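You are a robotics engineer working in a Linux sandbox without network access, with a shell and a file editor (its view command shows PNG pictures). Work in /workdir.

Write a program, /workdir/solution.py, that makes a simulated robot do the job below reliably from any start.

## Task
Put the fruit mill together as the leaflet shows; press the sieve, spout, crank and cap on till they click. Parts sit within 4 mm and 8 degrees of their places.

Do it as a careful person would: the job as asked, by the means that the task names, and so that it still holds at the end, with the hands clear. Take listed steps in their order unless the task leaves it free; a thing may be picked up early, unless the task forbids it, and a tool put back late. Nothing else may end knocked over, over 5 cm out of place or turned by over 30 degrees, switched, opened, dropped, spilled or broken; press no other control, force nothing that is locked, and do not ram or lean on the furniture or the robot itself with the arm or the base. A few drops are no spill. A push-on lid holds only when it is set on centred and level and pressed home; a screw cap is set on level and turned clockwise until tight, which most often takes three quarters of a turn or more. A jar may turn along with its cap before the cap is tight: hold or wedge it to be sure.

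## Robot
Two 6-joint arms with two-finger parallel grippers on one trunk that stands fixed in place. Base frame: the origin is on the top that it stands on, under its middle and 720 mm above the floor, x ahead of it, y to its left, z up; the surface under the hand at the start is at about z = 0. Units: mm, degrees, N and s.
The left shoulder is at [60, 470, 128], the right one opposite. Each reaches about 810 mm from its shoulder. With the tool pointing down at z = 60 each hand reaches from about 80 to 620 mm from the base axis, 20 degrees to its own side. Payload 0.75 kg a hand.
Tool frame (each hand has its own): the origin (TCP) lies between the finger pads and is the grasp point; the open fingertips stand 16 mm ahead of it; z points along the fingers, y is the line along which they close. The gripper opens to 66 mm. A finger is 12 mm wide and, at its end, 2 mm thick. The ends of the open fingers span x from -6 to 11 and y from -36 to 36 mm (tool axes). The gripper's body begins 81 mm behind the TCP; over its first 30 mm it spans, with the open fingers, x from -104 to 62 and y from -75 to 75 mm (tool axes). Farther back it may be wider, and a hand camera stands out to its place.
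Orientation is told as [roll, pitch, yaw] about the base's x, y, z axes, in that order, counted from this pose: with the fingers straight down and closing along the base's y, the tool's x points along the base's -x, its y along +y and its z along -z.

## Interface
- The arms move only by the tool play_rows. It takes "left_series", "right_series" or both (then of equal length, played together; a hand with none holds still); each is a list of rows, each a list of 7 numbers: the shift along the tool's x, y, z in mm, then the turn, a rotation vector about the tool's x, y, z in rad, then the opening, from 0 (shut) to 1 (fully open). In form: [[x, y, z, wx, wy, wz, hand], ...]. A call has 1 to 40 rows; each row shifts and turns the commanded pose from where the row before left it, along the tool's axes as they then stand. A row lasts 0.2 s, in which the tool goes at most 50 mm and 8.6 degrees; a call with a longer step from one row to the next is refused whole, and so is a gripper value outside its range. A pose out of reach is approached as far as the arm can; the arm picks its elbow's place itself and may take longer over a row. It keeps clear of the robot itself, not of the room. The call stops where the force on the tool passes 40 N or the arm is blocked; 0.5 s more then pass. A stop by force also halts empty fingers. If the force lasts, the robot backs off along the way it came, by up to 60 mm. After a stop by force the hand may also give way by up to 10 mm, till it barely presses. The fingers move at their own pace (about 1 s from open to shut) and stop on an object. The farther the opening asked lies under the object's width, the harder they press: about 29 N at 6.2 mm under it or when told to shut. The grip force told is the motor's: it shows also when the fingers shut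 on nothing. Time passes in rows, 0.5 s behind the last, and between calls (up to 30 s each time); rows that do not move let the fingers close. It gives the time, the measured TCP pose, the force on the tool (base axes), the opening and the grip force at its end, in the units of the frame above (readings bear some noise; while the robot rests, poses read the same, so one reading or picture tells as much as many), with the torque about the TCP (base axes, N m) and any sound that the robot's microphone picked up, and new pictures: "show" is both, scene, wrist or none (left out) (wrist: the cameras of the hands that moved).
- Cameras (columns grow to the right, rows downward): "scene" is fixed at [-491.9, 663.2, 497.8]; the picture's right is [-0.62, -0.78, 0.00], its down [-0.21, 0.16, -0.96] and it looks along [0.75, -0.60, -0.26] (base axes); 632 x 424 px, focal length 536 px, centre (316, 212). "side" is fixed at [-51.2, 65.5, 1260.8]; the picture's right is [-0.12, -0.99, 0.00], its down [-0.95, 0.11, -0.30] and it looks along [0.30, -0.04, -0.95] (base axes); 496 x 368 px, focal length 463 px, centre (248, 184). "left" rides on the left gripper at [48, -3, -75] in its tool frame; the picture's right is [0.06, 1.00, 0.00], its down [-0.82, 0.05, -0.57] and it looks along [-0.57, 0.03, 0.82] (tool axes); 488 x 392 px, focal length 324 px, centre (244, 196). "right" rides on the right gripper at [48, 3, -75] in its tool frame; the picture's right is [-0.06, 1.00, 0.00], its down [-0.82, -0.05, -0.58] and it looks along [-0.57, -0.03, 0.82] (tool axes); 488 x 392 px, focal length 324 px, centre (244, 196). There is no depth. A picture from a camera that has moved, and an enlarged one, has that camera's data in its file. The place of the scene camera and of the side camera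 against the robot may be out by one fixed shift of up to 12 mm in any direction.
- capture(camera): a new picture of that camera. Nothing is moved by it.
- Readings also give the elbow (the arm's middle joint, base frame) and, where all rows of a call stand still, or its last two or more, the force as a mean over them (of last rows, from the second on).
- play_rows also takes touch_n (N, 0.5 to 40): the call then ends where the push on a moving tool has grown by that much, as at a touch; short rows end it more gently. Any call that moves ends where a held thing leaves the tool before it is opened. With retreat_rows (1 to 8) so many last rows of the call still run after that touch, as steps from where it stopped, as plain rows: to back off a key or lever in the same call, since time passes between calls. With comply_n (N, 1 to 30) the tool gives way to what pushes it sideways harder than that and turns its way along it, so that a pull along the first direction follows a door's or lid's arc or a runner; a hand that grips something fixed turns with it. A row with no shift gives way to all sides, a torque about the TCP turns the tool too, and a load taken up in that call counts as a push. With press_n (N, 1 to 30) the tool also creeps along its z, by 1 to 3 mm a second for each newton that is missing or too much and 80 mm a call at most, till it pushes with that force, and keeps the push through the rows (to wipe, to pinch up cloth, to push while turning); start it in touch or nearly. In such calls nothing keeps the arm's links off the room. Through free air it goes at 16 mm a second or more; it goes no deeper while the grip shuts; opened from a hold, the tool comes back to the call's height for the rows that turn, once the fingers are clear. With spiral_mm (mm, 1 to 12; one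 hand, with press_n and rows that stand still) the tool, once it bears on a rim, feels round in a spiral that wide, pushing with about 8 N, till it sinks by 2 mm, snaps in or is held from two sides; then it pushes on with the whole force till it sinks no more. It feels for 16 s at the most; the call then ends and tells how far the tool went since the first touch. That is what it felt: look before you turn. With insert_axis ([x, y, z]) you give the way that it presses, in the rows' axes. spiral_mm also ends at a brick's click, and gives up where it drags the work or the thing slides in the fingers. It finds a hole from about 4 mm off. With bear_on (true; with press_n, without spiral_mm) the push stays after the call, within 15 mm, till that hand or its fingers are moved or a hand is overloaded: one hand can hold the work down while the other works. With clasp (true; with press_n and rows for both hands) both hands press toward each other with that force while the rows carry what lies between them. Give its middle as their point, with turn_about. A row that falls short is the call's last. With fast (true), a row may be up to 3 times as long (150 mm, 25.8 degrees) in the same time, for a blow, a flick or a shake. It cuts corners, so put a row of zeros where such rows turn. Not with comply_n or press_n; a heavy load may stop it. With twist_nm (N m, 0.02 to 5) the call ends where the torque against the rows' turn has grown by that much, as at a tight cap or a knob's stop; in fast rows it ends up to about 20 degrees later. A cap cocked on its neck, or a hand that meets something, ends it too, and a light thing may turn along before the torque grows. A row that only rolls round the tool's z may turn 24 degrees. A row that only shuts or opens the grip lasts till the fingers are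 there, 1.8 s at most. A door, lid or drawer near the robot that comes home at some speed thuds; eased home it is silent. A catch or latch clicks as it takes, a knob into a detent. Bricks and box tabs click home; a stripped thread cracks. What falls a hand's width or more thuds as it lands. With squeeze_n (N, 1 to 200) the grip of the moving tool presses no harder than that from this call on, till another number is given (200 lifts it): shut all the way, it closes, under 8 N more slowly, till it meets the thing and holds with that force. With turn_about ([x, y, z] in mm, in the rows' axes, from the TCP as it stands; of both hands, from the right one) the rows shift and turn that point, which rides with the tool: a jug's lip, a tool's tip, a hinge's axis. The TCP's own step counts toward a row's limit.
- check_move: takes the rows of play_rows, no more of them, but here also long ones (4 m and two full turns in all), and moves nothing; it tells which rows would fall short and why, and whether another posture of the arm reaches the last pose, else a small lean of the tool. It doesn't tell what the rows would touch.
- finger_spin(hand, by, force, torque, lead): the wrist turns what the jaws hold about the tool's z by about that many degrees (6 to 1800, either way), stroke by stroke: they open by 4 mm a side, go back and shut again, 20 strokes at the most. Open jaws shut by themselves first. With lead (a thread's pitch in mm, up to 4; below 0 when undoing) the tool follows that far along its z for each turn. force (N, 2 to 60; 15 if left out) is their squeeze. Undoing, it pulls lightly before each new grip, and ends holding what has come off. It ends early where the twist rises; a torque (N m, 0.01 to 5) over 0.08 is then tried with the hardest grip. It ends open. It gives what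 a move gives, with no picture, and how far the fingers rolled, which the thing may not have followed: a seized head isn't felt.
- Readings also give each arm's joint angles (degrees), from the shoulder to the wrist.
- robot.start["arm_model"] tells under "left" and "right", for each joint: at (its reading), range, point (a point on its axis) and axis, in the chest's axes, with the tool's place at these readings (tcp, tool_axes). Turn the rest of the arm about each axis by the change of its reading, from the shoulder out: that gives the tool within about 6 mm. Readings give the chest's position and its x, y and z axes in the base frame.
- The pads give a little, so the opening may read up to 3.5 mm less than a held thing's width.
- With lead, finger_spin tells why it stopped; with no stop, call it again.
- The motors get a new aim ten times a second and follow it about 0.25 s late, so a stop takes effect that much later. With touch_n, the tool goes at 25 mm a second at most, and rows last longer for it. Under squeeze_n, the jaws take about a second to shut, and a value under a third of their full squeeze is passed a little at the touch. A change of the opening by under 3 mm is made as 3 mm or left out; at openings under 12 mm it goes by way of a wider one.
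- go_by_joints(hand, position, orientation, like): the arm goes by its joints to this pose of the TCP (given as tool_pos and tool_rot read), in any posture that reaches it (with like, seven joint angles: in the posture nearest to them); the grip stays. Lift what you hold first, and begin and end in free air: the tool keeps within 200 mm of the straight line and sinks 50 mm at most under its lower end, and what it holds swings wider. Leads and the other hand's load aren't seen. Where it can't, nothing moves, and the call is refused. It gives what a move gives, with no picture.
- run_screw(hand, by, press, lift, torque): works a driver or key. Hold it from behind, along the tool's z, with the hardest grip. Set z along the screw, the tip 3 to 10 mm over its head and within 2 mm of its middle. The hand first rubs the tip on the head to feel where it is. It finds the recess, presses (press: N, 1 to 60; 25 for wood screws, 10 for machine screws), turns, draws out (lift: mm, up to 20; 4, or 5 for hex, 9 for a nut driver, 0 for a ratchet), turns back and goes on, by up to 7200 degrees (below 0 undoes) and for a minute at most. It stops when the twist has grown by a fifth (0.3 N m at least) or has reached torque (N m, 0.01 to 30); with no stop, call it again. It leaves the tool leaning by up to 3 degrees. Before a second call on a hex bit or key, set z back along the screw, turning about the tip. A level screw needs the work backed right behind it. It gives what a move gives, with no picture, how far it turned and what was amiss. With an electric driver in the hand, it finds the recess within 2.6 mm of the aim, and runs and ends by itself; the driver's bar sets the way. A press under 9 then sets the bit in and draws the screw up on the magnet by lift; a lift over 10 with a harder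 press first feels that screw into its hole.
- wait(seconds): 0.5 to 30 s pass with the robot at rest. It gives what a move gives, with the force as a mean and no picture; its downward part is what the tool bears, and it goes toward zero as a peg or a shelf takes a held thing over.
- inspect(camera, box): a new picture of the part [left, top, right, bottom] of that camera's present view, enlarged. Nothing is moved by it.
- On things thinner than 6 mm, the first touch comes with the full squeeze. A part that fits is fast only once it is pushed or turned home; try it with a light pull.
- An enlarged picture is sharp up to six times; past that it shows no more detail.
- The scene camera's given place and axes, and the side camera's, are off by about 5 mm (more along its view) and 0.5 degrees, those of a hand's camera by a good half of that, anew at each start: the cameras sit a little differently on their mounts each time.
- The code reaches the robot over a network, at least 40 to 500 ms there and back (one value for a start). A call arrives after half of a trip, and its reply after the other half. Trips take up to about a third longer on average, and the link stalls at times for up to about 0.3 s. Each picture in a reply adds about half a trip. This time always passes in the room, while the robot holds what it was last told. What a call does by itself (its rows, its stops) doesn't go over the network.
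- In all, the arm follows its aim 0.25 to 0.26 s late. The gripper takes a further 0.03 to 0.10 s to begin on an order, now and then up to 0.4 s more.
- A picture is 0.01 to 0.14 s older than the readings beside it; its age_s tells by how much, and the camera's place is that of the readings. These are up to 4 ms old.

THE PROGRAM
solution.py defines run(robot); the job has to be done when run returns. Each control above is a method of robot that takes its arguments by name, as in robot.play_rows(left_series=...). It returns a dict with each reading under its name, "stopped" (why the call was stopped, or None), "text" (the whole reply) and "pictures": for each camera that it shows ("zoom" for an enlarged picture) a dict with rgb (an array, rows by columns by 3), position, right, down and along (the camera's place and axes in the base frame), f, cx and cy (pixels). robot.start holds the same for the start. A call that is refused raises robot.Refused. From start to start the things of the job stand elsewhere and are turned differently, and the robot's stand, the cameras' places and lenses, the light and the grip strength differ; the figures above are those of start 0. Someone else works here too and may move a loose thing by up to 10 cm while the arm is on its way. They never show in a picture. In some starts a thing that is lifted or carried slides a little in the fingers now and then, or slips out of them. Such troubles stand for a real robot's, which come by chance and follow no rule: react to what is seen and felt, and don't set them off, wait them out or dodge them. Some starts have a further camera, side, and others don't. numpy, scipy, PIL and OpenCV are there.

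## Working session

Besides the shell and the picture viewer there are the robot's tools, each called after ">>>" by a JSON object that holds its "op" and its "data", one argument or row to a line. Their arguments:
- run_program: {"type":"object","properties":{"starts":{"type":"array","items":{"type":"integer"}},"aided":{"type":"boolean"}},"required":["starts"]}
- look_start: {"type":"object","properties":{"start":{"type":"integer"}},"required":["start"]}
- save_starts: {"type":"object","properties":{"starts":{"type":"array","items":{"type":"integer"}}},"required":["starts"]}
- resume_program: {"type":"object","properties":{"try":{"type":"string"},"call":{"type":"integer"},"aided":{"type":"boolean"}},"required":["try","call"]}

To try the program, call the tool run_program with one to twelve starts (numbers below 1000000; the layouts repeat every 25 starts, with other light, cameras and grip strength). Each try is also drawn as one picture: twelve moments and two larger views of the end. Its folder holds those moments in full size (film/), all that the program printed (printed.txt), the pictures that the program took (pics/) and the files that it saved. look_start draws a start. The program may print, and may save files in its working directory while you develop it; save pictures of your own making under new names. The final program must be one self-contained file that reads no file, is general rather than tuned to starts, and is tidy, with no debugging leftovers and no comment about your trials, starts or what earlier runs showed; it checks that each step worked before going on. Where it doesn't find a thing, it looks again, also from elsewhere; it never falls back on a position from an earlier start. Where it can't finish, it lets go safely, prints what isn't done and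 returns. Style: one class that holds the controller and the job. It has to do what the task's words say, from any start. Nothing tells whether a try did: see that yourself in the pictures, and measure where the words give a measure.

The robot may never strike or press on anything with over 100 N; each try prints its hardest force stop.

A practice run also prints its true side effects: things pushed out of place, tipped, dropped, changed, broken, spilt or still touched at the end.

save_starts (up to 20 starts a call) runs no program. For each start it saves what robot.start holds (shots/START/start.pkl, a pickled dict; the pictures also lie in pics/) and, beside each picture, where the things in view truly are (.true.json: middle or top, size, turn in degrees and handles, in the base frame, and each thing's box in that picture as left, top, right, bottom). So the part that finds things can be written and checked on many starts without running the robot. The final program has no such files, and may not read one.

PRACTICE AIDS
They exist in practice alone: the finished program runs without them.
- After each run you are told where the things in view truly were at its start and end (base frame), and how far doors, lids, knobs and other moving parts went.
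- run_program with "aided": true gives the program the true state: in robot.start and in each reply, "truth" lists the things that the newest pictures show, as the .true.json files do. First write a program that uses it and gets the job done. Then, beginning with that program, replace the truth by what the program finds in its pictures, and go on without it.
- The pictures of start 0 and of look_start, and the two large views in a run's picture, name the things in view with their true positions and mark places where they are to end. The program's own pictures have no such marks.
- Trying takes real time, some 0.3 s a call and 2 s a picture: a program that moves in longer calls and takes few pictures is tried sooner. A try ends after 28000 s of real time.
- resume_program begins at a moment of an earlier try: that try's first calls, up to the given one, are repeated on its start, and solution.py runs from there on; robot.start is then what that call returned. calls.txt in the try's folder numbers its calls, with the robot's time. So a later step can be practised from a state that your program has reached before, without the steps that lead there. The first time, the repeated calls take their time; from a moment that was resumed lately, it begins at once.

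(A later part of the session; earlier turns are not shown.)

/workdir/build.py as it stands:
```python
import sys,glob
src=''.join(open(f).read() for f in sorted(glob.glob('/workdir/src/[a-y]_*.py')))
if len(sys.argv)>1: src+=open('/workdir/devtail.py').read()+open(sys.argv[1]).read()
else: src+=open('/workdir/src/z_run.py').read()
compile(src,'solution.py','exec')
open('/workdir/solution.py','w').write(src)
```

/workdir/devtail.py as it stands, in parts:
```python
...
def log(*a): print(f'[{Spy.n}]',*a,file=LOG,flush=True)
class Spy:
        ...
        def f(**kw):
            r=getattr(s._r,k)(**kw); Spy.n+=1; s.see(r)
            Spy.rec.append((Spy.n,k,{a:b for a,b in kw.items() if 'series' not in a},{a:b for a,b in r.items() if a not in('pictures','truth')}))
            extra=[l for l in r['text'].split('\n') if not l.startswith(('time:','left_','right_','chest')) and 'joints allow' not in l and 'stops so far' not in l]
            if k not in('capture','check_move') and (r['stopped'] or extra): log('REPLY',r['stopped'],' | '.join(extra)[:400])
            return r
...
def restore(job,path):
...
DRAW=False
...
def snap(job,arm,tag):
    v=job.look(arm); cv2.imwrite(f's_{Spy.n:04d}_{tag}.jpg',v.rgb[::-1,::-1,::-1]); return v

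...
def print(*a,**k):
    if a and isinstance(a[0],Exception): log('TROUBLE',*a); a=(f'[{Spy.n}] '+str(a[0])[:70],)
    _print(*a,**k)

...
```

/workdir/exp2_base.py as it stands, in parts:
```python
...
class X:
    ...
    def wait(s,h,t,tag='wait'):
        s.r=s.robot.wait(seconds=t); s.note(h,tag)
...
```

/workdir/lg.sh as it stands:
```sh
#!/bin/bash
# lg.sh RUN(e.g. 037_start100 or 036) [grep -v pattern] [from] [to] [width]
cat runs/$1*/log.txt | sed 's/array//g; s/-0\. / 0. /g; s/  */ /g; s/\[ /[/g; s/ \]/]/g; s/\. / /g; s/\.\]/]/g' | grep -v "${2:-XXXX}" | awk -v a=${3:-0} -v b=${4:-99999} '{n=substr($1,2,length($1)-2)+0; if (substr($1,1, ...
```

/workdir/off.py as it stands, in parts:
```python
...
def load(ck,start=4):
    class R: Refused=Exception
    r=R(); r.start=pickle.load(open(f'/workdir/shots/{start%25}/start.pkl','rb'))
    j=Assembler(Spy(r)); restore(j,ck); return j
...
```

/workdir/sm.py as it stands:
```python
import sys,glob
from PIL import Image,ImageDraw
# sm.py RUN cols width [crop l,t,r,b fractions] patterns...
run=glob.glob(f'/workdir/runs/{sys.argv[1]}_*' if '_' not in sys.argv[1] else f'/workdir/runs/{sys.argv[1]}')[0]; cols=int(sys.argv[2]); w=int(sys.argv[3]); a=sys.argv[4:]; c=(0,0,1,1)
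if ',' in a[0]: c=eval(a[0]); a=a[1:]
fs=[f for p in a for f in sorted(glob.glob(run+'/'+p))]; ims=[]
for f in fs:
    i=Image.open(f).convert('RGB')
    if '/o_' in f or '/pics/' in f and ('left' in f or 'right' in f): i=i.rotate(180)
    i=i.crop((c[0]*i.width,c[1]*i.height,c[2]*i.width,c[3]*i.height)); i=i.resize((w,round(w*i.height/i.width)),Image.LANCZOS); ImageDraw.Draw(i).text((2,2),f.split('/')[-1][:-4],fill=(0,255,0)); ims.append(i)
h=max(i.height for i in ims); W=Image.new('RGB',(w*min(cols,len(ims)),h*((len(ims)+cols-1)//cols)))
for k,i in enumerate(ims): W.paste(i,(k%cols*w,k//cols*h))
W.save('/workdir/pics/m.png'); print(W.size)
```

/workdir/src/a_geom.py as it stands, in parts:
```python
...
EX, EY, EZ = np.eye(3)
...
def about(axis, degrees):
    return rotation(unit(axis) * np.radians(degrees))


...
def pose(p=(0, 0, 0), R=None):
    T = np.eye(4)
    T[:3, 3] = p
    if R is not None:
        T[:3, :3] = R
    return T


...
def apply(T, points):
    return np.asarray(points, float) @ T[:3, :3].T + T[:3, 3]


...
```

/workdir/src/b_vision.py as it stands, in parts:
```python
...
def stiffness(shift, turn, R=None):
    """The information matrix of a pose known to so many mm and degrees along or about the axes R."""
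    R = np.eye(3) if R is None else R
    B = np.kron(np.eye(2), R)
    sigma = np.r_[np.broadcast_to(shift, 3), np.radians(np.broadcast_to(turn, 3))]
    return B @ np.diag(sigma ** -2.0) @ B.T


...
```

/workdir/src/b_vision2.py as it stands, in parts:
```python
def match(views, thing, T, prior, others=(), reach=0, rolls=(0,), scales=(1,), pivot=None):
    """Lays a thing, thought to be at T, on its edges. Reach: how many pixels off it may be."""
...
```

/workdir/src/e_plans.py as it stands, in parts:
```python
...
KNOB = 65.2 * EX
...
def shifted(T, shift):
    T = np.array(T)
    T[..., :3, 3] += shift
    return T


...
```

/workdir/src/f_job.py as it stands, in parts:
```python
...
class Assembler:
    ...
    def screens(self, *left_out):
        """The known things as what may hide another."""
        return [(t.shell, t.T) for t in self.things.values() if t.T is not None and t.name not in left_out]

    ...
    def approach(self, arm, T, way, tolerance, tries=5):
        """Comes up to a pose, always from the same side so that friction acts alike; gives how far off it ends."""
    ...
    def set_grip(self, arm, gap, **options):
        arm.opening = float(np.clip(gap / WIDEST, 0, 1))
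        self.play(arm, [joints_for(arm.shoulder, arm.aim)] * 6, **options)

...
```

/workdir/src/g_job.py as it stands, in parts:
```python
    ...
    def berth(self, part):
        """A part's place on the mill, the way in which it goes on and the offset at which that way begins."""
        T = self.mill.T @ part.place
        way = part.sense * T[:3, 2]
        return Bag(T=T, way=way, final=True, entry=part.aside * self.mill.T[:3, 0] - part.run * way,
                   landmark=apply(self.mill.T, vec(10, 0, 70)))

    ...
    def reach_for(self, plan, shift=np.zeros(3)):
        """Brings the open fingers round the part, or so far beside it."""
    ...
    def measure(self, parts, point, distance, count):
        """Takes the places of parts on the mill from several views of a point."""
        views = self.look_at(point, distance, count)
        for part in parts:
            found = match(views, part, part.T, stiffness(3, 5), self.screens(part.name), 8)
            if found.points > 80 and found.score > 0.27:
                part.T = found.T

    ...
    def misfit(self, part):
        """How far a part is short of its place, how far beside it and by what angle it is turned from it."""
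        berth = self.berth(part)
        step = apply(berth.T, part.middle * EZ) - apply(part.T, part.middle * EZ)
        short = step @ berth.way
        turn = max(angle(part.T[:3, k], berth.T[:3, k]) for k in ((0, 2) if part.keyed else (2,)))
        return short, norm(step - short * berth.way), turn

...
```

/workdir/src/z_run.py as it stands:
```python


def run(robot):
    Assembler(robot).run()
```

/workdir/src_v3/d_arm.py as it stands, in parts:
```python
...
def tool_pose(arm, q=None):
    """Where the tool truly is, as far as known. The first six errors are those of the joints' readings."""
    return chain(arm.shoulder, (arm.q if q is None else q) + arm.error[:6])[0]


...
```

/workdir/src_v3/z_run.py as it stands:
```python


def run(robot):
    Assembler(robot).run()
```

>>> {"op": "run_program", "data": {
  "starts": [148,150,151,153,167,161]
}}

```text
start 148: the program ran to its end; ended at 1152 s after 515 calls; force stops 0; side effects: none; picture: runs/049_start148/film.png
truly, at the start (base frame, mm): pulp bowl middle [394.0, -444.0, 24.0], turned -105.0 degrees; peel cup middle [157.0, -269.0, 26.0], turned 115.0 degrees; auger middle [136.0, -71.0, 40.0], turned -88.0 degrees; mill seal middle [295.0, 25.0, 40.0], turned -5.0 degrees; brass collar middle [287.0, -31.0, 40.0], turned -117.0 degrees; hopper middle [569.0, -552.0, 37.0], turned -71.0 degrees; pusher middle [231.0, -368.0, 49.0], turned 16.0 degrees; cone sieve middle [209.0, -10.0, 40.0], turned 96.0 degrees; peel spout middle [222.0, -111.0, 40.0], turned 96.0 degrees; crank middle [349.0, -98.0, 41.0], turned 7.0 degrees; crank cap middle [365.0, -11.0, 40.0], turned 101.0 degrees; leaflet middle [584.0, 452.0, 133.0], turned -90.0 degrees; hopper holder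 middle [375.0, -555.0, 11.0], turned -90.0 degrees; juice pan middle [391.0, 652.0, 12.0], turned -90.0 degrees; press basket middle [245.0, 637.0, 38.0], turned -90.0 degrees; press handle middle [365.0, 262.0, 17.0], turned -90.0 degrees
truly, at the end (base frame, mm): pulp bowl middle [305.0, -317.0, 32.0], turned 87.0 degrees; peel cup middle [304.0, -392.0, 34.0], turned -84.0 degrees; auger middle [305.0, -256.0, 104.0], turned -180.0 degrees; mill seal middle [305.0, -267.0, 104.0], turned 0.0 degrees; brass collar middle [305.0, -193.0, 104.0], turned -180.0 degrees; hopper middle [305.0, -237.0, 168.0], turned 98.0 degrees; pusher middle [306.0, -238.0, 186.0], turned 47.0 degrees; cone sieve middle [305.0, -314.0, 105.0], turned 5.0 degrees; peel spout middle [305.0, -364.0, 105.0], turned 1.0 degrees; crank middle [309.0, -156.0, 72.0], turned -179.0 degrees; crank cap middle [305.0, -163.0, 104.0], turned -174.0 degrees; hopper holder middle [375.0, -555.0, 11.0], turned -90.0 degrees; press basket middle [245.0, 637.0, 38.0], turned -90.0 degrees; leaflet middle [584.0, 452.0, 133.0], turned -90.0 degrees; drain disc middle [280.0, 272.0, 13.0], turned -90.0 degrees; washer middle [195.0, 282.0, 19.0], turned -90.0 degrees
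The mill is put together.
calls 515 real 763

start 150: the program ran to its end; ended at 1306 s after 550 calls; force stops 0; side effects: none; picture: runs/049_start150/film.png
truly, at the start (base frame, mm): pulp bowl middle [463.0, -277.0, 24.0], turned 107.0 degrees; peel cup middle [222.0, -488.0, 26.0], turned -63.0 degrees; auger middle [173.0, -11.0, 40.0], turned -88.0 degrees; mill seal middle [332.0, 85.0, 40.0], turned -5.0 degrees; brass collar middle [324.0, 29.0, 40.0], turned -117.0 degrees; hopper middle [584.0, -547.0, 37.0], turned -8.0 degrees; pusher middle [186.0, -245.0, 49.0], turned 77.0 degrees; cone sieve middle [246.0, 49.0, 40.0], turned 96.0 degrees; peel spout middle [259.0, -51.0, 40.0], turned 96.0 degrees; crank middle [386.0, -38.0, 41.0], turned 8.0 degrees; crank cap middle [402.0, 49.0, 40.0], turned 101.0 degrees; drain disc middle [330.0, 322.0, 13.0], turned -90.0 degrees; spindle middle [335.0, 207.0, 65.0], turned -90.0 degrees; press basket middle [295.0, 687.0, 38.0], turned -90.0 degrees; press handle middle [415.0, 312.0, 17.0], turned -90.0 degrees; washer middle [245.0, 267.0, 19.0], turned -90.0 degrees
truly, at the end (base frame, mm): pulp bowl middle [356.0, -268.0, 32.0], turned 179.0 degrees; peel cup middle [355.0, -343.0, 34.0], turned -3.0 degrees; auger middle [355.0, -206.0, 104.0], turned -180.0 degrees; mill seal middle [355.0, -217.0, 104.0], turned -179.0 degrees; brass collar middle [355.0, -144.0, 104.0], turned 180.0 degrees; hopper middle [356.0, -186.0, 168.0], turned 99.0 degrees; pusher middle [357.0, -186.0, 186.0], turned -162.0 degrees; cone sieve middle [355.0, -264.0, 105.0], turned 2.0 degrees; peel spout middle [355.0, -314.0, 105.0], turned 1.0 degrees; crank middle [353.0,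 -106.0, 72.0], turned -2.0 degrees; crank cap middle [355.0, -113.0, 104.0], turned -5.0 degrees; drain disc middle [330.0, 322.0, 13.0], turned -90.0 degrees; hopper holder middle [425.0, -505.0, 11.0], turned -90.0 degrees; press basket middle [295.0, 687.0, 38.0], turned -90.0 degrees; spindle middle [335.0, 207.0, 65.0], turned -90.0 degrees; press handle middle [415.0, 312.0, 17.0], turned -90.0 degrees
[81] the right arm was stopped: None
The mill is put together.
calls 550 real 868

start 151: the program ran to its end; ended at 1465 s after 527 calls; force stops 0; side effects: none; picture: runs/049_start151/film.png
truly, at the start (base frame, mm): pulp bowl middle [266.0, -413.0, 24.0], turned 37.0 degrees; peel cup middle [225.0, -215.0, 26.0], turned 86.0 degrees; auger middle [168.0, 90.0, 40.0], turned -99.0 degrees; mill seal middle [343.0, 154.0, 40.0], turned -16.0 degrees; brass collar middle [324.0, 100.0, 40.0], turned -128.0 degrees; hopper middle [431.0, -201.0, 37.0], turned 151.0 degrees; pusher middle [176.0, -283.0, 49.0], turned -174.0 degrees; cone sieve middle [251.0, 135.0, 40.0], turned 85.0 degrees; peel spout middle [245.0, 35.0, 40.0], turned 84.0 degrees; crank middle [372.0, 22.0, 41.0], turned -4.0 degrees; crank cap middle [405.0, 104.0, 40.0], turned 90.0 degrees; press handle middle [415.0, 362.0, 17.0], turned -90.0 degrees; drain disc middle [330.0, 372.0, 13.0], turned -90.0 degrees; spindle middle [335.0, 257.0, 65.0], turned -90.0 degrees; cross beam middle [490.0, 322.0, 31.0], turned -90.0 degrees; leaflet middle [634.0, 552.0, 133.0], turned -90.0 degrees
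truly, at the end (base frame, mm): pulp bowl middle [356.0, -215.0, 32.0], turned 46.0 degrees; peel cup middle [357.0, -293.0, 34.0], turned 76.0 degrees; auger middle [355.0, -156.0, 104.0], turned 180.0 degrees; mill seal middle [355.0, -167.0, 104.0], turned -180.0 degrees; brass collar middle [355.0, -94.0, 104.0], turned -180.0 degrees; hopper middle [355.0, -135.0, 168.0], turned 55.0 degrees; pusher middle [356.0, -134.0, 186.0], turned 85.0 degrees; cone sieve middle [355.0, -214.0, 105.0], turned 5.0 degrees; peel spout middle [355.0, -264.0, 105.0], turned 5.0 degrees; crank middle [352.0, -56.0, 72.0], turned -2.0 degrees; crank cap middle [355.0, -63.0, 104.0], turned -170.0 degrees; washer middle [245.0, 382.0, 19.0], turned -90.0 degrees; spindle middle [335.0, 257.0, 65.0], turned -90.0 degrees; drain disc middle [330.0, 372.0, 13.0], turned -90.0 degrees; press handle middle [415.0, 362.0, 17.0], turned -90.0 degrees; washer middle [245.0, 317.0, 19.0], turned -90.0 degrees
The mill is put together.
calls 527 real 928

start 153: the program ran to its end; ended at 814 s after 380 calls; force stops 0; side effects: mill cap is still touched; picture: runs/049_start153/film.png
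truly, at the start (base frame, mm): pulp bowl middle [134.0, -261.0, 24.0], turned -14.0 degrees; peel cup middle [249.0, -198.0, 26.0], turned 95.0 degrees; auger middle [217.0, 22.0, 40.0], turned -94.0 degrees; mill seal middle [385.0, 101.0, 40.0], turned -11.0 degrees; brass collar middle [371.0, 46.0, 40.0], turned -122.0 degrees; hopper middle [414.0, -481.0, 45.0], turned -53.0 degrees; pusher middle [457.0, -374.0, 49.0], turned 165.0 degrees; cone sieve middle [295.0, 74.0, 40.0], turned 90.0 degrees; peel spout middle [298.0, -26.0, 40.0], turned 90.0 degrees; crank middle [426.0, -27.0, 41.0], turned 2.0 degrees; crank cap middle [451.0, 58.0, 40.0], turned 95.0 degrees; washer middle [245.0, 332.0, 19.0], turned -90.0 degrees; drain disc middle [330.0, 322.0, 13.0], turned -90.0 degrees; spindle middle [335.0, 207.0, 65.0], turned -90.0 degrees; press basket middle [295.0, 687.0, 38.0], turned -90.0 degrees; press handle middle [415.0, 312.0, 17.0], turned -90.0 degrees
truly, at the end (base frame, mm): pulp bowl middle [353.0, -265.0, 32.0], turned -121.0 degrees; peel cup middle [354.0, -342.0, 34.0], turned 35.0 degrees; auger middle [355.0, -205.0, 104.0], turned -180.0 degrees; mill seal middle [355.0, -217.0, 104.0], turned 0.0 degrees; brass collar middle [355.0, -143.0, 104.0], turned -180.0 degrees; hopper middle [414.0, -481.0, 45.0], turned -53.0 degrees; pusher middle [457.0, -374.0, 49.0], turned 165.0 degrees; cone sieve middle [355.0, -264.0, 105.0], turned 1.0 degrees; peel spout middle [355.0, -314.0, 105.0], turned 1.0 degrees; crank middle [354.0, -105.0, 72.0], turned -4.0 degrees; crank cap middle [300.0, 472.0, 312.0], turned -21.0 degrees; hopper holder middle [416.0, -501.0, 11.0], turned -114.0 degrees; washer middle [245.0, 332.0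, 19.0], turned -90.0 degrees; drain disc middle [330.0, 322.0, 13.0], turned -90.0 degrees; spindle middle [335.0, 207.0, 65.0], turned -90.0 degrees; press basket middle [295.0, 687.0, 38.0], turned -90.0 degrees
[352] a pose is beyond the left arm
[357] a pose is beyond the left arm
[362] a pose is beyond the left arm
[367] a pose is beyond the left arm
[372] a pose is beyond the left arm
Not done: cap, hopper, pusher
calls 380 real 596

start 167: the program ran to its end; ended at 1023 s after 425 calls; force stops 0; side effects: none; picture: runs/049_start167/film.png
truly, at the start (base frame, mm): pulp bowl middle [130.0, -162.0, 24.0], turned -88.0 degrees; peel cup middle [428.0, -174.0, 26.0], turned -80.0 degrees; auger middle [131.0, 75.0, 40.0], turned -94.0 degrees; mill seal middle [299.0, 155.0, 40.0], turned -11.0 degrees; brass collar middle [286.0, 99.0, 40.0], turned -122.0 degrees; hopper middle [139.0, -325.0, 37.0], turned 135.0 degrees; pusher middle [430.0, -365.0, 49.0], turned -12.0 degrees; cone sieve middle [210.0, 128.0, 40.0], turned 90.0 degrees; peel spout middle [213.0, 27.0, 40.0], turned 90.0 degrees; crank middle [341.0, 27.0, 41.0], turned 2.0 degrees; crank cap middle [365.0, 112.0, 40.0], turned 96.0 degrees; drying rack middle [259.0, 79.0, 17.0], turned -88.0 degrees; spindle middle [285.0, 257.0, 65.0], turned -90.0 degrees; leaflet middle [584.0, -160.0, 133.0], turned -90.0 degrees; wing nut middle [200.0, 254.0, 19.0], turned -90.0 degrees; wing nut middle [365.0, 254.0, 19.0], turned -90.0 degrees
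truly, at the end (base frame, mm): pulp bowl middle [305.0, -216.0, 32.0], turned 91.0 degrees; peel cup middle [306.0, -293.0, 34.0], turned 120.0 degrees; auger middle [305.0, -156.0, 104.0], turned 180.0 degrees; mill seal middle [305.0, -167.0, 104.0], turned -173.0 degrees; brass collar middle [305.0, -94.0, 104.0], turned -180.0 degrees; hopper middle [306.0, -136.0, 168.0], turned 26.0 degrees; pusher middle [307.0, -136.0, 186.0], turned -122.0 degrees; cone sieve middle [305.0, -214.0, 105.0], turned 0.0 degrees; peel spout middle [305.0, -264.0, 105.0], turned 176.0 degrees; crank middle [304.0, -56.0, 72.0], turned -3.0 degrees; crank cap middle [305.0, -63.0, 104.0], turned -179.0 degrees; spindle middle [285.0, 257.0, 65.0], turned -90.0 degrees; drain disc middle [280.0, 372.0, 13.0], turned -90.0 degrees; hopper holder middle [375.0, -455.0, 11.0], turned -90.0 degrees; press handle middle [365.0, 362.0, 17.0], turned -90.0 degrees; washer middle [195.0, 382.0, 19.0], turned -90.0 degrees
The mill is put together.
calls 425 real 693

start 161: the program ran to its end; ended at 1293 s after 537 calls; force stops 0; side effects: none; picture: runs/049_start161/film.png
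truly, at the start (base frame, mm): pulp bowl middle [404.0, -349.0, 24.0], turned -93.0 degrees; peel cup middle [404.0, -210.0, 26.0], turned 50.0 degrees; auger middle [167.0, 87.0, 40.0], turned -97.0 degrees; mill seal middle [339.0, 157.0, 40.0], turned -14.0 degrees; brass collar middle [322.0, 102.0, 40.0], turned -126.0 degrees; hopper middle [211.0, -405.0, 37.0], turned -123.0 degrees; pusher middle [169.0, -240.0, 49.0], turned 148.0 degrees; cone sieve middle [248.0, 135.0, 40.0], turned 87.0 degrees; peel spout middle [245.0, 34.0, 40.0], turned 87.0 degrees; crank middle [373.0, 27.0, 41.0], turned -1.0 degrees; crank cap middle [402.0, 110.0, 40.0], turned 92.0 degrees; hopper holder middle [375.0, -455.0, 11.0], turned -90.0 degrees; drying rack middle [294.0, 83.0, 17.0], turned -91.0 degrees; spindle middle [285.0, 257.0, 65.0], turned -90.0 degrees; wing nut middle [365.0, 254.0, 19.0], turned -90.0 degrees; wing nut middle [200.0, 254.0, 19.0], turned -90.0 degrees
truly, at the end (base frame, mm): pulp bowl middle [306.0, -217.0, 32.0], turned -22.0 degrees; peel cup middle [306.0, -292.0, 34.0], turned -141.0 degrees; auger middle [305.0, -156.0, 104.0], turned -180.0 degrees; mill seal middle [305.0, -167.0, 104.0], turned -180.0 degrees; brass collar middle [305.0, -94.0, 104.0], turned -180.0 degrees; hopper middle [306.0, -135.0, 168.0], turned -154.0 degrees; pusher middle [307.0, -135.0, 186.0], turned 79.0 degrees; cone sieve middle [305.0, -214.0, 105.0], turned 179.0 degrees; peel spout middle [305.0, -264.0, 105.0], turned 9.0 degrees; crank middle [302.0, -56.0, 72.0], turned -1.0 degrees; crank cap middle [305.0, -63.0, 104.0], turned -179.0 degrees; spindle middle [285.0, 257.0, 65.0], turned -90.0 degrees; drain disc middle [280.0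, 372.0, 13.0], turned -90.0 degrees; press handle middle [365.0, 362.0, 17.0], turned -90.0 degrees; hopper holder middle [375.0, -455.0, 11.0], turned -90.0 degrees; washer middle [195.0, 382.0, 19.0], turned -90.0 degrees
The mill is put together.
calls 537 real 847
```

```bash
cd /workdir && for s in 049_start{148,150,151,167,161}; do echo == $s $(grep -a "SITS crank" runs/$s/log.txt | sed 's/SITS crank//; s/True$//; s/  */ /g' | tr '\n' ' '); done; ./lg.sh 049_start148 "tint" 425 470 150 | grep -v "SITS.*True \[\|match mill\|match rack" | cut -c1-130 | head -50
```

```text
== 049_start148 [307] False [0.7 0.2 4.3] [326] False [0.7 1.2 3.9] [344] False [0.6 0.9 4.5] [363] False [0.6 0.9 4.6] [382] False [0.6 0.9 3.8] [402] True [0.6 1.2 2.7] [513] True [0.8 0.6 6.9]
== 049_start150 [321] True [0.8 0.4 2.4] [431] False [0.9 0.5 4. ] [431] False [0.9 0.5 4. ] [457] False [0.9 0.5 4.2] [474] False [0.9 0.4 4.1] [494] False [0.9 0.5 4.1] [511] False [0.6 0.8 4.1] [533] True [0.9 0.4 4.1] [548] True [0.9 0.5 4.1]
== 049_start151 [318] False [0.8 0.4 5.2] [338] False [0.7 0.9 5.5] [358] False [0.7 0.8 5.4] [380] False [0.7 0.8 5.4] [402] False [0.7 0.9 5.5] [425] True [0.7 0.9 5.5] [525] True [0.5 1.2 1.5]
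== 049_start167 [317] True [1. 0.4 1.7] [422] True [0.8 0.8 2.1]
== 049_start161 [337] False [0.9 2.7 8.2] [357] False [0.7 0.8 3.5] [375] False [0.8 0.8 4.5] [394] False [0.8 1. 5.2] [411] False [0.8 0.8 5.6] [428] True [0.7 0.9 5. ] [534] True [0.9 0.5 6.1]
[425] approach 0.5/-0.6 0.5/-0.5
[427] match cap 0.38 81 [0 0 0.1] [0.1 0 0.1]
[427] match auger 0.0 0 [0 0 0] [0 0 0]
[427] to go 5.9
[427] engaged 12.2 at [-5.9 0 0] rot [0 0 0.4] aim [1.6 -0.2 10.6] F [-7 6 0] gap 20.6
[437] REPLY None heard: snap
[438] press 10 6 6 6 10 11 8 12 13 12! 1 side [3.99 -3.1] drag 11
[438] after at [-2 0.3 0.5] rot [0.4 0.1 0.4] aim [-0.5 0 7.6] F [-1 3 -3] gap 20.6
[438] seated at [-2.5 -0.3 0.9] rot [0.4 0 0.3] aim [-0.5 0 7.6] F [-1 3 -3] gap 20.6
[439] grip 28.2 -> 28.6 0.1
[441] grip 66.0 -> 65.5 0.1
[442] match cap 0.45 86 [0.3 -0.6 0.8] [0.2 0.2 -0.5]
[442] checkpoint cap
[442] hopper: right cost 0.8 g0.0 w3.6 d7.5 pick z[0 0 -1] x[-0.2 -1 0] put z[0 0 -1] x[0.3 0.9 0]
[443] grip 21.6 -> 21.8 0.1
[446] match hopper 0.52 327 [0.1 -3.6 0.4] [0.1 -0.3 0]
[448] approach 0.8/-1.3 0.6/-0.0
[449] match hopper 0.49 294 [-0.2 0.3 0.2] [0.1 0.1 0]
[450] approach 0.3/0.4
[451] grip 0 -> 1.9 32.7
[452] match hopper 0.41 192 [-0.2 -1.1 -0.5] [0 -0.6 -0.4]
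[454] match hopper 0.33 193 [0.1 0.1 -0.4] [0 -0.2 0]
[454] PUT hopper final
[457] match hopper 0.3 192 [0 -0.2 -0.4] [0.2 0 0.1]
[457] to go 46.4
[458] approach 0.7/1.1
[459] match hopper 0.27 192 [0.1 -0.2 -0.4] [0.2 0.2 0]
[459] to go 30.9
[463] approach 0.4/-1.1 0.9/0.2 0.7/0.5 0.7/-0.4
[465] match hopper 0.31 193 [0 -0.1 0.3] [0.3 -0.2 0]
[465] to go 14.9
[465] engaged 20.4 at [0 0 14.9] rot [0.3 0.5 0.4] aim [0.8 0.1 5.3] F [-4 5 4] gap 1.9
[466] seated at [-0.3 0.8 -1.5] rot [-0.1 -0.1 0.5] aim [0.3 0.6 -1.1] F [-1 0 3] gap 1.9
[467] grip 10.6 -> 10.9 0.0
[469] grip 66.0 -> 65.9 0.0
[470] match hopper 0.46 385 [-0.3 -0.2 -0.1] [0 0.3 -1.7]
[470] checkpoint hopper
[470] pusher: right cost 0.7 g0.0 w24.6 d6.0 pick z[0 0 -1] x[0.5 0.9 0] put z[0 0 -1] x[0 1 0]
```

```bash
cd /workdir && ./lg.sh 049_start153 "tint" 330 362 170 | grep -v "match mill" | cut -c1-150; ./lg.sh 049_start150 "tint" 76 84 300 | grep -v " match " | cut -c1-260
```

```text
[331] match loaded 0.44 284 [-10.1 7 -2] [0.3 0.2 1]
[331] match cap 0.46 104 [0 0.4 0.4] [1.2 0 0.3]
[332] approach 0.8/-0.5
[333] match loaded 0.45 260 [-0.6 0.2 0.3] [0.1 0 0.1]
[333] match cap 0.57 104 [-0.1 0.8 0.7] [1.1 0 -0.1]
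[336] approach 0.8/-0.2 1.1/-0.2 0.3/-0.3
[337] grip 0 -> 20.5 26.8
[338] match cap 0.53 88 [-0.1 1.6 -0.3] [-3.6 -0.1 0.2]
[340] match cap 0.55 87 [0 -0.1 -0.1] [-0.2 0 0]
[340] PUT cap final
[342] match cap 0.5 87 [-0.1 0.2 0.2] [0 0 0.1]
[342] match auger 0.34 41 [0 0.2 -0.5] [0 0 -0]
[342] to go 37.5
[345] approach 4.7/-0.9 1.5/0.1 1.0/0.8
[346] match cap 0.44 87 [0 -0.1 0] [-0.1 0 -0.1]
[346] match auger 0.0 0 [0 0 0] [0 0 0]
[346] to go 22.5
[347] approach 0.6/0.1
[349] match cap 0.45 85 [-0.1 0.1 0.3] [-6.1 0 -3]
[349] match auger 0.0 0 [0 0 0] [0 0 0]
[349] to go 13.5
[350] approach 0.3/-0.5
[352] match cap 0.43 83 [-0.2 0.4 0.5] [-7.7 -0.1 -3.4]
[352] match auger 0.0 0 [0 0 0] [0 0 0]
[352] to go 7.3
[352] engaged 12.2 at [-7.3 0 0] rot [-0.2 -7.4 -3.3] aim [2.7 0.2 7.4] F [-16 -8 -3] gap 20.5
[352] TROUBLE a pose is beyond the left arm
[352] checkpoint trouble352
[353] grip 0 -> 20.5 27.2
[354] match cap 0.44 83 [0 0 0] [-0.1 0 -0.3]
[355] PUT cap final
[357] match cap 0.51 83 [0.2 -0.2 -0.4] [0.1 0 0.2]
[357] match auger 0.29 40 [-0.1 0.6 -0.6] [0 0 -0]
[357] to go 37.2
[357] TROUBLE a pose is beyond the left arm
[357] checkpoint trouble357
[358] grip 0 -> 20.5 26.8
[359] match cap 0.5 83 [0 0 -0] [0 0 -0]
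[360] PUT cap final
[362] match cap 0.5 83 [0 0 -0] [0 0 0.1]
[362] match auger 0.26 40 [-0.2 0.5 -0.6] [0 0 -0]
[362] to go 37.4
[362] TROUBLE a pose is beyond the left arm
[362] checkpoint trouble362
[77] approach 1.0/-1.9 0.9/-0.2
[81] REPLY None right hand out of reach, approached as far as the arm can: row 4 (row 4: the arm would meet the robot's body; short by 3.0 mm and 1.0 degrees)
[81] TROUBLE the right arm was stopped: None
[81] checkpoint trouble81
[82] cup: right cost 1.8 g0.0 w49.8 d8.0 pick z[0 0 -1] x[-0.9 -0.5 0] put z[0 0 -1] x[0 -1 -0]
[83] grip 66.0 -> 65.7 0.1
[83] RESTATE [-0.1 2.2 1.4 -0.5 -2.6 2.2] True
[84] restated [0.1 0.2 0.3 0 0 0.1]
```

```bash
cd /workdir && cat src/d_arm.py | sed -n 1,110p; ./lg.sh 049_start151 "tint" 318 340 150 | grep -v "match mill\|match rack" | cut -c1-130; ./lg.sh 049_start151 "tint" 505 527 150 | grep "crank" | cut -c1-130
```

```text
# ---------------------------------------------------------------- the arms (lengths in mm, joints in rad)
SIDES = ('right', 'left')
DOWN = np.diag([-1.0, 1, -1])
FLANGE = np.array([[0, 0, 1], [0, 1, 0], [-1, 0, 0.0]])
UPPER_ARM, FOREARM, HAND = vec(60, 0, 300), 300.0, 199.7
RANGES = dict(right=np.radians([[-62, -100, 20, -168, 10, -168], [76, 66, 174, 168, 123, 168]]),
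              left=np.radians([[-76, -100, 20, -168, 10, -168], [62, 66, 174, 168, 123, 168]]))
FINGERTIP = vec(3, 0, 16)
WIDEST = 66.0
SLACK = np.radians([0.05, 0.8, 0.4, 0.05, 0.1, 0])  # how far friction keeps each joint behind its command
STIFFNESS = vec(2.3, 2.8, 4.5, 0.8, 1.5, 0.4) * np.degrees(1000)  # N mm / rad
SHAKE = np.radians([0, 0, 0, 0, 0, 1.5])  # a flick of the wrist makes the motors take up a small change of aim


def turned(axis, a):
    c, s = np.cos(a), np.sin(a)
    i, j = (axis + 1) % 3, (axis + 2) % 3
    R = np.zeros(np.shape(a) + (3, 3))
    R[..., axis, axis], R[..., i, i], R[..., j, j], R[..., j, i], R[..., i, j] = 1, c, c, s, -s
    return R


def chain(shoulder, q):
    """The tool's pose, and a point and the direction of each joint's axis. q may be a stack."""
    q = np.moveaxis(np.asarray(q, float), -1, 0)
    R1 = turned(2, q[0])
    R2 = R1 @ turned(1, q[1])
    R3 = R2 @ turned(1, q[2] - np.pi / 2)
    R5 = R3 @ turned(0, q[3]) @ turned(1, q[4])
    elbow = shoulder + R2 @ UPPER_ARM
    wrist = elbow + FOREARM * R3[..., 0]
    T = np.zeros(q.shape[1:] + (4, 4))
    T[..., :3, :3], T[..., :3, 3], T[..., 3, 3] = R5 @ turned(0, q[5]) @ FLANGE, wrist + HAND * R5[..., 0], 1
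    base = shoulder + 0 * elbow
    return (T, np.stack([base, base, elbow, wrist, wrist, wrist], -2),
            np.stack([R1[..., 2], R1[..., 1], R1[..., 1], R3[..., 0], R5[..., 1], R5[..., 0]], -2))


def joints_for(shoulder, T):
    """The joint angles for a pose or a stack of poses; the arm is stretched where it can't reach."""
    w = T[..., :3, 3] - HAND * T[..., :3, 2] - shoulder
    a, b, crook = norm(UPPER_ARM), FOREARM, np.arctan2(UPPER_ARM[0], UPPER_ARM[2])
    d = np.linalg.norm(w, axis=-1).clip(10, a + b - 1e-3)
    q0 = np.arctan2(w[..., 1], w[..., 0])
    q1 = np.arctan2(np.hypot(w[..., 0], w[..., 1]), w[..., 2]) - np.arccos((a * a + d * d - b * b) / (2 * a * d)) - crook
    q2 = np.pi - np.arccos((a * a + b * b - d * d) / (2 * a * b)) + crook
    W = np.swapaxes(turned(2, q0) @ turned(1, q1 + q2 - np.pi / 2), -1, -2) @ T[..., :3, :3] @ FLANGE.T
    return np.stack([q0, q1, q2, np.arctan2(W[..., 1, 0], -W[..., 2, 0]), np.arccos(W[..., 0, 0].clip(-1, 1)),
                     np.arctan2(W[..., 0, 1], W[..., 0, 2])], -1)


def jacobian(shoulder, q, point):
    """The shift of a point on the tool, and the tool's turn, for each joint."""
    _, points, axes = chain(shoulder, q)
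    return np.c_[cross(axes, point - points), axes].T


def ease(arm, q):
    """How far the joints are from their limits, in degrees."""
    lowest, highest = RANGES[arm.side]
    return np.degrees(np.minimum(q - lowest, highest - q).min(-1))


def heading(yaw, tilt=0.0):
    """The tool's axes with the camera facing yaw, the fingers tilted that way from straight down."""
    return about(EZ, yaw) @ about(EY, -tilt) @ DOWN


def read_pose(reply, side):
    R = Rotation.from_euler('xyz', reply[side + '_tool_rot'], degrees=True).as_matrix()
    return pose(reply[side + '_tool_pos'], R @ DOWN)


def between(A, B, share):
    step = nudge_between(A, B, A[:3, 3])
    return nudge(step * share, A[:3, 3]) @ A


def finger_hull(gap, sign, sections, swell=0.0, **options):
    """Sections: z, the two ends in x, and the inner and outer face from where the fingertip lies."""
    tip = gap / 2 - 1.3 * (1 - gap / WIDEST)
    return hull([(x, sign * (tip + y), z + swell) for z, x0, x1, y0, y1 in sections
                 for x in (x0 - swell, x1 + swell) for y in (y0 - swell, y1 + swell)], **options)


FINGER_END = [(16, -1.8, 8.2, 0.3, 1.9), (-28, -18.3, 16.9, 5.1, 22.8)]
FINGER_ROOT = [FINGER_END[1], (-40, -27, 27, 6, 27), (-52, -27, 27, 7, 27), (-72, -20, 20, 7, 27)]


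def hand_balls(gap):
    """Balls that fill the gripper, in the tool frame."""
    sections = np.array(FINGER_END + FINGER_ROOT[1:])[::-1]
    balls = []
    for z in (15.2, 13.3, 11, 8, 4.5, 0, -5, -11, -18, -26, -35, -46, -60):
        x0, x1, y0, y1 = (np.interp(z, sections[:, 0], column) for column in sections.T[1:])
        r = (y1 - y0) / 2
        for x in np.linspace(x0 + r, x1 - r, 4 if z > -6 else 3):
            balls += [(x, sign * (gap / 2 + y0 + r - 0.3), z, r) for sign in (1, -1)]
    balls += [(x, y, -86, 14) for x in (-8, 8) for y in range(-64, 65, 16)]
    balls += [(53, 0, -83, 11), (35, 0, -86, 6), (-10, 0, -115, 30), (-100, 0, -114, 27), (-78, 0, -121, 27),
              (-52, 0, -124, 16), (0, 0, -155, 36), (0, 0, -200, 40)]
    return np.array(balls, float)


def arm_balls(shoulder, q, carried):
    """Balls that fill the arm's links and what rides on the tool."""
    T, points, _ = chain(shoulder, q)
    base, elbow, wrist = (points[..., k, None, :] for k in (0, 2, 3))
[318] match crank 0.55 117 [-1.3 1 -0.2] [-0.4 5.2 0]
[318] SITS crank False [0.8 0.4 5.2] True
[319] grip 51.4 -> 50.9 0.1
[322] match crank 0.38 248 [4.1 1.7 1.9] [0.4 0.2 0.3]
[323] approach 1.0/-0.0
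[324] match crank 0.47 248 [0.3 1.6 0.6] [0 0 -0.1]
[328] approach 0.6/0.5 0.3/-0.8 0.8/-1.0 0.7/-0.0
[329] grip 22.2 -> 22.1 0.0
[330] grip 39.6 -> 40.1 0.0
[338] match crank 0.46 544 [-2.9 0.8 -0.5] [0 5.5 -0.3]
[338] SITS crank False [0.7 0.9 5.5] True
[339] grip 52.0 -> 52.1 0.1
[521] match crank 0.4 128 [-2.3 1.1 -0.5] [-0.4 5.1 0]
[525] match crank 0.37 321 [2.4 -1.5 -0.3] [-1.1 -4.7 -0.7]
[525] SITS crank True [0.5 1.2 1.5] True
```

```bash
cd /workdir && grep -n "" runs/049_start151/calls.txt | sed -n 317,322p; ls runs/049_start151/*.pkl | tr '\n' ' '; python3 - <<'E'
import json
for t in json.load(open('/workdir/shots/1/pics/000_side.true.json')) if isinstance(json.load(open('/workdir/shots/1/pics/000_side.true.json')),list) else json.load(open('/workdir/shots/1/pics/000_side.true.json'))['things']:
    if 'crank' in t['name']: print(t)
E
grep -a "SITS\|checkpoint" runs/049_start151/log.txt | sed -n 12,22p
```

```text
317:317 839.1 s play_rows
318:318 839.6 s capture
319:319 842.6 s play_rows
320:320 850.8 s play_rows
321:321 856.6 s play_rows
322:322 857.0 s capture
runs/049_start151/ck_auger.pkl runs/049_start151/ck_bowl.pkl runs/049_start151/ck_cap.pkl runs/049_start151/ck_collar.pkl runs/049_start151/ck_crank.pkl runs/049_start151/ck_cup.pkl runs/049_start151/ck_hopper.pkl runs/049_start151/ck_pusher.pkl runs/049_start151/ck_seal.pkl runs/049_start151/ck_sieve.pkl runs/049_start151/ck_spout.pkl runs/049_start151/ck_survey.pkl runs/049_start151/rec.pkl runs/049_start151/start.pkl {'name': 'crank', 'centre': [372.0, 23.0, 41.0], 'size': [86.0, 21.0, 62.0], 'yaw': -4.0, 'tilt': 90, 'foot_top_z': [29.0, 52.0], 'box': [215, 102, 250, 130]}
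{'name': 'crank cap', 'centre': [405.0, 105.0, 40.0], 'size': [21.0, 21.0, 18.0], 'yaw': 90.0, 'tilt': 90, 'foot_top_z': [29.0, 51.0], 'box': [204, 88, 214, 97]}
[249] SITS spout True [2.5 1.6 0.6] True
[249] checkpoint spout
[273] SITS collar True [0.8 0.6 0.2] False
[273] checkpoint collar
[318] SITS crank False [0.8 0.4 5.2] True
[338] SITS crank False [0.7 0.9 5.5] True
[358] SITS crank False [0.7 0.8 5.4] True
[380] SITS crank False [0.7 0.8 5.4] True
[402] SITS crank False [0.7 0.9 5.5] True
[425] SITS crank True [0.7 0.9 5.5] True
[425] checkpoint crank
```

```bash
cd /workdir && cat > x18.py <<'E'
def main(job):
    global DRAW
    restore(job,'/workdir/runs/049_start151/ck_crank.pkl'); DRAW=False
    c=job.things['crank']; c.done=False; c.T=job.berth(c).T@pose(R=about(EZ,0))
    job.measure([c],apply(c.T,c.middle),230,3); log('start',np.round(job.misfit(c),1),apply(c.T,KNOB))
    plan=job.plan(c,c.nudges,lift=0); arm=plan.arm
    shift=(plan.berth.T[:3,:3]-c.T[:3,:3])@KNOB*(1,0,0)
    job.reach_for(plan,shift); G=shifted(c.T@plan.pick,shift)
    def see(tag):
        v=snap(job,arm,tag); f=match([v],c,c.T,stiffness((0.5,0.5,0.5),(0.5,0.5,20),c.T[:3,:3]),job.screens('crank'),30,pivot=c.T[:3,3])
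        log('SEE',tag,'knob-hand',(apply(f.T,KNOB)-G[:3,3])[0].round(1),'hand',(tool_pose(arm)[:3,3]-G[:3,3]).round(1),round(f.score,2),'truth',Spy.truth['crank']['centre'],Spy.truth['crank']['yaw'],'auger',Spy.truth.get('auger',{}).get('centre'),'gap',arm.gap)
    see('first')
    for s in (0,6,12,20,0,-6,-12,-20,0):
        job.set_grip(arm,60)
        job.approach(arm,shifted(G,s*EX),G[:3,2],1.0)
        job.set_grip(arm,22.2); see(f'shut{s}')
        job.set_grip(arm,66); job.robot.wait(seconds=2); see(f'open{s}')
E
python3 build.py x18.py
```

```text
(no output)
```

>>> {"op": "resume_program", "data": {
  "try": "049_start151",
  "call": 425,
  "aided": true
}}

```text
start 151: the program ran to its end; ended at 1403 s after 82 calls; force stops 0; side effects: none; picture: runs/050_start151/film.png
truly, at the start (base frame, mm): pulp bowl middle [266.0, -413.0, 24.0], turned 37.0 degrees; peel cup middle [225.0, -215.0, 26.0], turned 86.0 degrees; auger middle [168.0, 90.0, 40.0], turned -99.0 degrees; mill seal middle [343.0, 154.0, 40.0], turned -16.0 degrees; brass collar middle [324.0, 100.0, 40.0], turned -128.0 degrees; hopper middle [431.0, -201.0, 37.0], turned 151.0 degrees; pusher middle [176.0, -283.0, 49.0], turned -174.0 degrees; cone sieve middle [251.0, 135.0, 40.0], turned 85.0 degrees; peel spout middle [245.0, 35.0, 40.0], turned 84.0 degrees; crank middle [372.0, 22.0, 41.0], turned -4.0 degrees; crank cap middle [405.0, 104.0, 40.0], turned 90.0 degrees; press handle middle [415.0, 362.0, 17.0], turned -90.0 degrees; drain disc middle [330.0, 372.0, 13.0], turned -90.0 degrees; spindle middle [335.0, 257.0, 65.0], turned -90.0 degrees; cross beam middle [490.0, 322.0, 31.0], turned -90.0 degrees; leaflet middle [634.0, 552.0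, 133.0], turned -90.0 degrees
truly, at the end (base frame, mm): pulp bowl middle [356.0, -215.0, 32.0], turned 46.0 degrees; peel cup middle [357.0, -293.0, 34.0], turned 76.0 degrees; auger middle [355.0, -156.0, 104.0], turned 180.0 degrees; mill seal middle [355.0, -167.0, 104.0], turned 180.0 degrees; brass collar middle [355.0, -94.0, 104.0], turned 180.0 degrees; hopper middle [105.0, -160.0, 37.0], turned -177.0 degrees; pusher middle [176.0, -283.0, 49.0], turned -174.0 degrees; cone sieve middle [355.0, -214.0, 105.0], turned 5.0 degrees; peel spout middle [355.0, -264.0, 105.0], turned 5.0 degrees; crank middle [352.0, -56.0, 72.0], turned -2.0 degrees; crank cap middle [405.0, 104.0, 40.0], turned -94.0 degrees; drying rack middle [296.0, 81.0, 17.0], turned -94.0 degrees; leaflet middle [613.0, -148.0, 133.0], turned -89.0 degrees; spindle middle [335.0, 257.0, 65.0], turned -90.0 degrees; wing nut middle [250.0, 254.0, 19.0], turned -90.0 degrees; parts board middle [368.0, 322.0, 20.0], turned -90.0 degrees
calls 507 real 101
```

```bash
cd /workdir && grep -a "SEE\|start\|Error" runs/050_start151/log.txt | cut -c1-170; python3 sm.py 050_start151 6 260 "s_*"
```

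```text
[431] start [0.7 0.8 5.5] [354.16 -73.16  39.24]
[441] SEE first knob-hand -6.7 hand [-0.5 -0.6 -0.4] 0.36 truth [352.0, -56.0, 72.0] -2.0 auger [355.0, -155.0, 104.0] gap 52.1
[445] SEE shut0 knob-hand -1.2 hand [-0.6 -1.3  0.2] 0.36 truth [355.0, -56.0, 72.0] -21.0 auger [355.0, -155.0, 104.0] gap 22.1
[448] SEE open0 knob-hand -6.8 hand [-0.7 -1.6  0.9] 0.37 truth [352.0, -56.0, 72.0] -2.0 auger [355.0, -155.0, 104.0] gap 65.5
[452] SEE shut6 knob-hand 5.2 hand [ 6.2 -0.6  0.7] 0.39 truth [358.0, -56.0, 72.0] -179.0 auger [355.0, -155.0, 104.0] gap 22.6
[455] SEE open6 knob-hand 1.2 hand [ 6.2 -0.8  0.9] 0.42 truth [356.0, -56.0, 72.0] -174.0 auger [355.0, -155.0, 104.0] gap 66.0
[459] SEE shut12 knob-hand -12.2 hand [11.4 -0.9  0.3] 0.16 truth [361.0, -56.0, 72.0] 180.0 auger [355.0, -155.0, 104.0] gap 22.1
[462] SEE open12 knob-hand 6.7 hand [11.  -0.8  0.4] 0.4 truth [359.0, -56.0, 72.0] -179.0 auger [355.0, -155.0, 104.0] gap 66.0
[466] SEE shut20 knob-hand -9.0 hand [19.6 -1.5  1.3] 0.22 truth [365.0, -56.0, 74.0] -180.0 auger [355.0, -155.0, 104.0] gap 22.1
[469] SEE open20 knob-hand 3.1 hand [19.6 -1.6  0.3] 0.14 truth [363.0, -56.0, 73.0] -180.0 auger [355.0, -155.0, 104.0] gap 65.5
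[474] SEE shut0 knob-hand -1.8 hand [-0.9 -0.9  0.6] 0.35 truth [354.0, -56.0, 72.0] -7.0 auger [355.0, -156.0, 104.0] gap 22.6
[477] SEE open0 knob-hand -2.2 hand [-1.7 -1.4  1.1] 0.42 truth [354.0, -56.0, 72.0] -6.0 auger [355.0, -156.0, 104.0] gap 66.0
[481] SEE shut-6 knob-hand -7.1 hand [-6.7 -1.3  0.8] 0.35 truth [352.0, -56.0, 72.0] -1.0 auger [355.0, -156.0, 104.0] gap 22.1
[484] SEE open-6 knob-hand -6.7 hand [-6.6 -1.8  1.5] 0.41 truth [352.0, -56.0, 72.0] -2.0 auger [355.0, -156.0, 104.0] gap 66.0
[488] SEE shut-12 knob-hand -13.1 hand [-12.5  -1.8   0.7] 0.37 truth [349.0, -56.0, 73.0] 0.0 auger [355.0, -156.0, 104.0] gap 22.1
[491] SEE open-12 knob-hand -6.9 hand [-12.3  -2.4   1.6] 0.41 truth [352.0, -56.0, 72.0] -2.0 auger [355.0, -156.0, 104.0] gap 66.0
[495] SEE shut-20 knob-hand -20.5 hand [-20.1  -0.4   0.7] 0.37 truth [345.0, -56.0, 74.0] 0.0 auger [355.0, -156.0, 104.0] gap 22.1
[498] SEE open-20 knob-hand -6.9 hand [-20.3  -0.7   1.1] 0.45 truth [352.0, -56.0, 72.0] -2.0 auger [355.0, -156.0, 104.0] gap 65.5
[504] SEE shut0 knob-hand -1.2 hand [-0.4 -0.2 -0. ] 0.37 truth [354.0, -56.0, 72.0] -14.0 auger [355.0, -156.0, 104.0] gap 22.6
[507] SEE open0 knob-hand -6.7 hand [-0.7 -0.7  0.9] 0.37 truth [352.0, -56.0, 72.0] -2.0 auger [355.0, -156.0, 104.0] gap 66.0
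(1560, 836)
```

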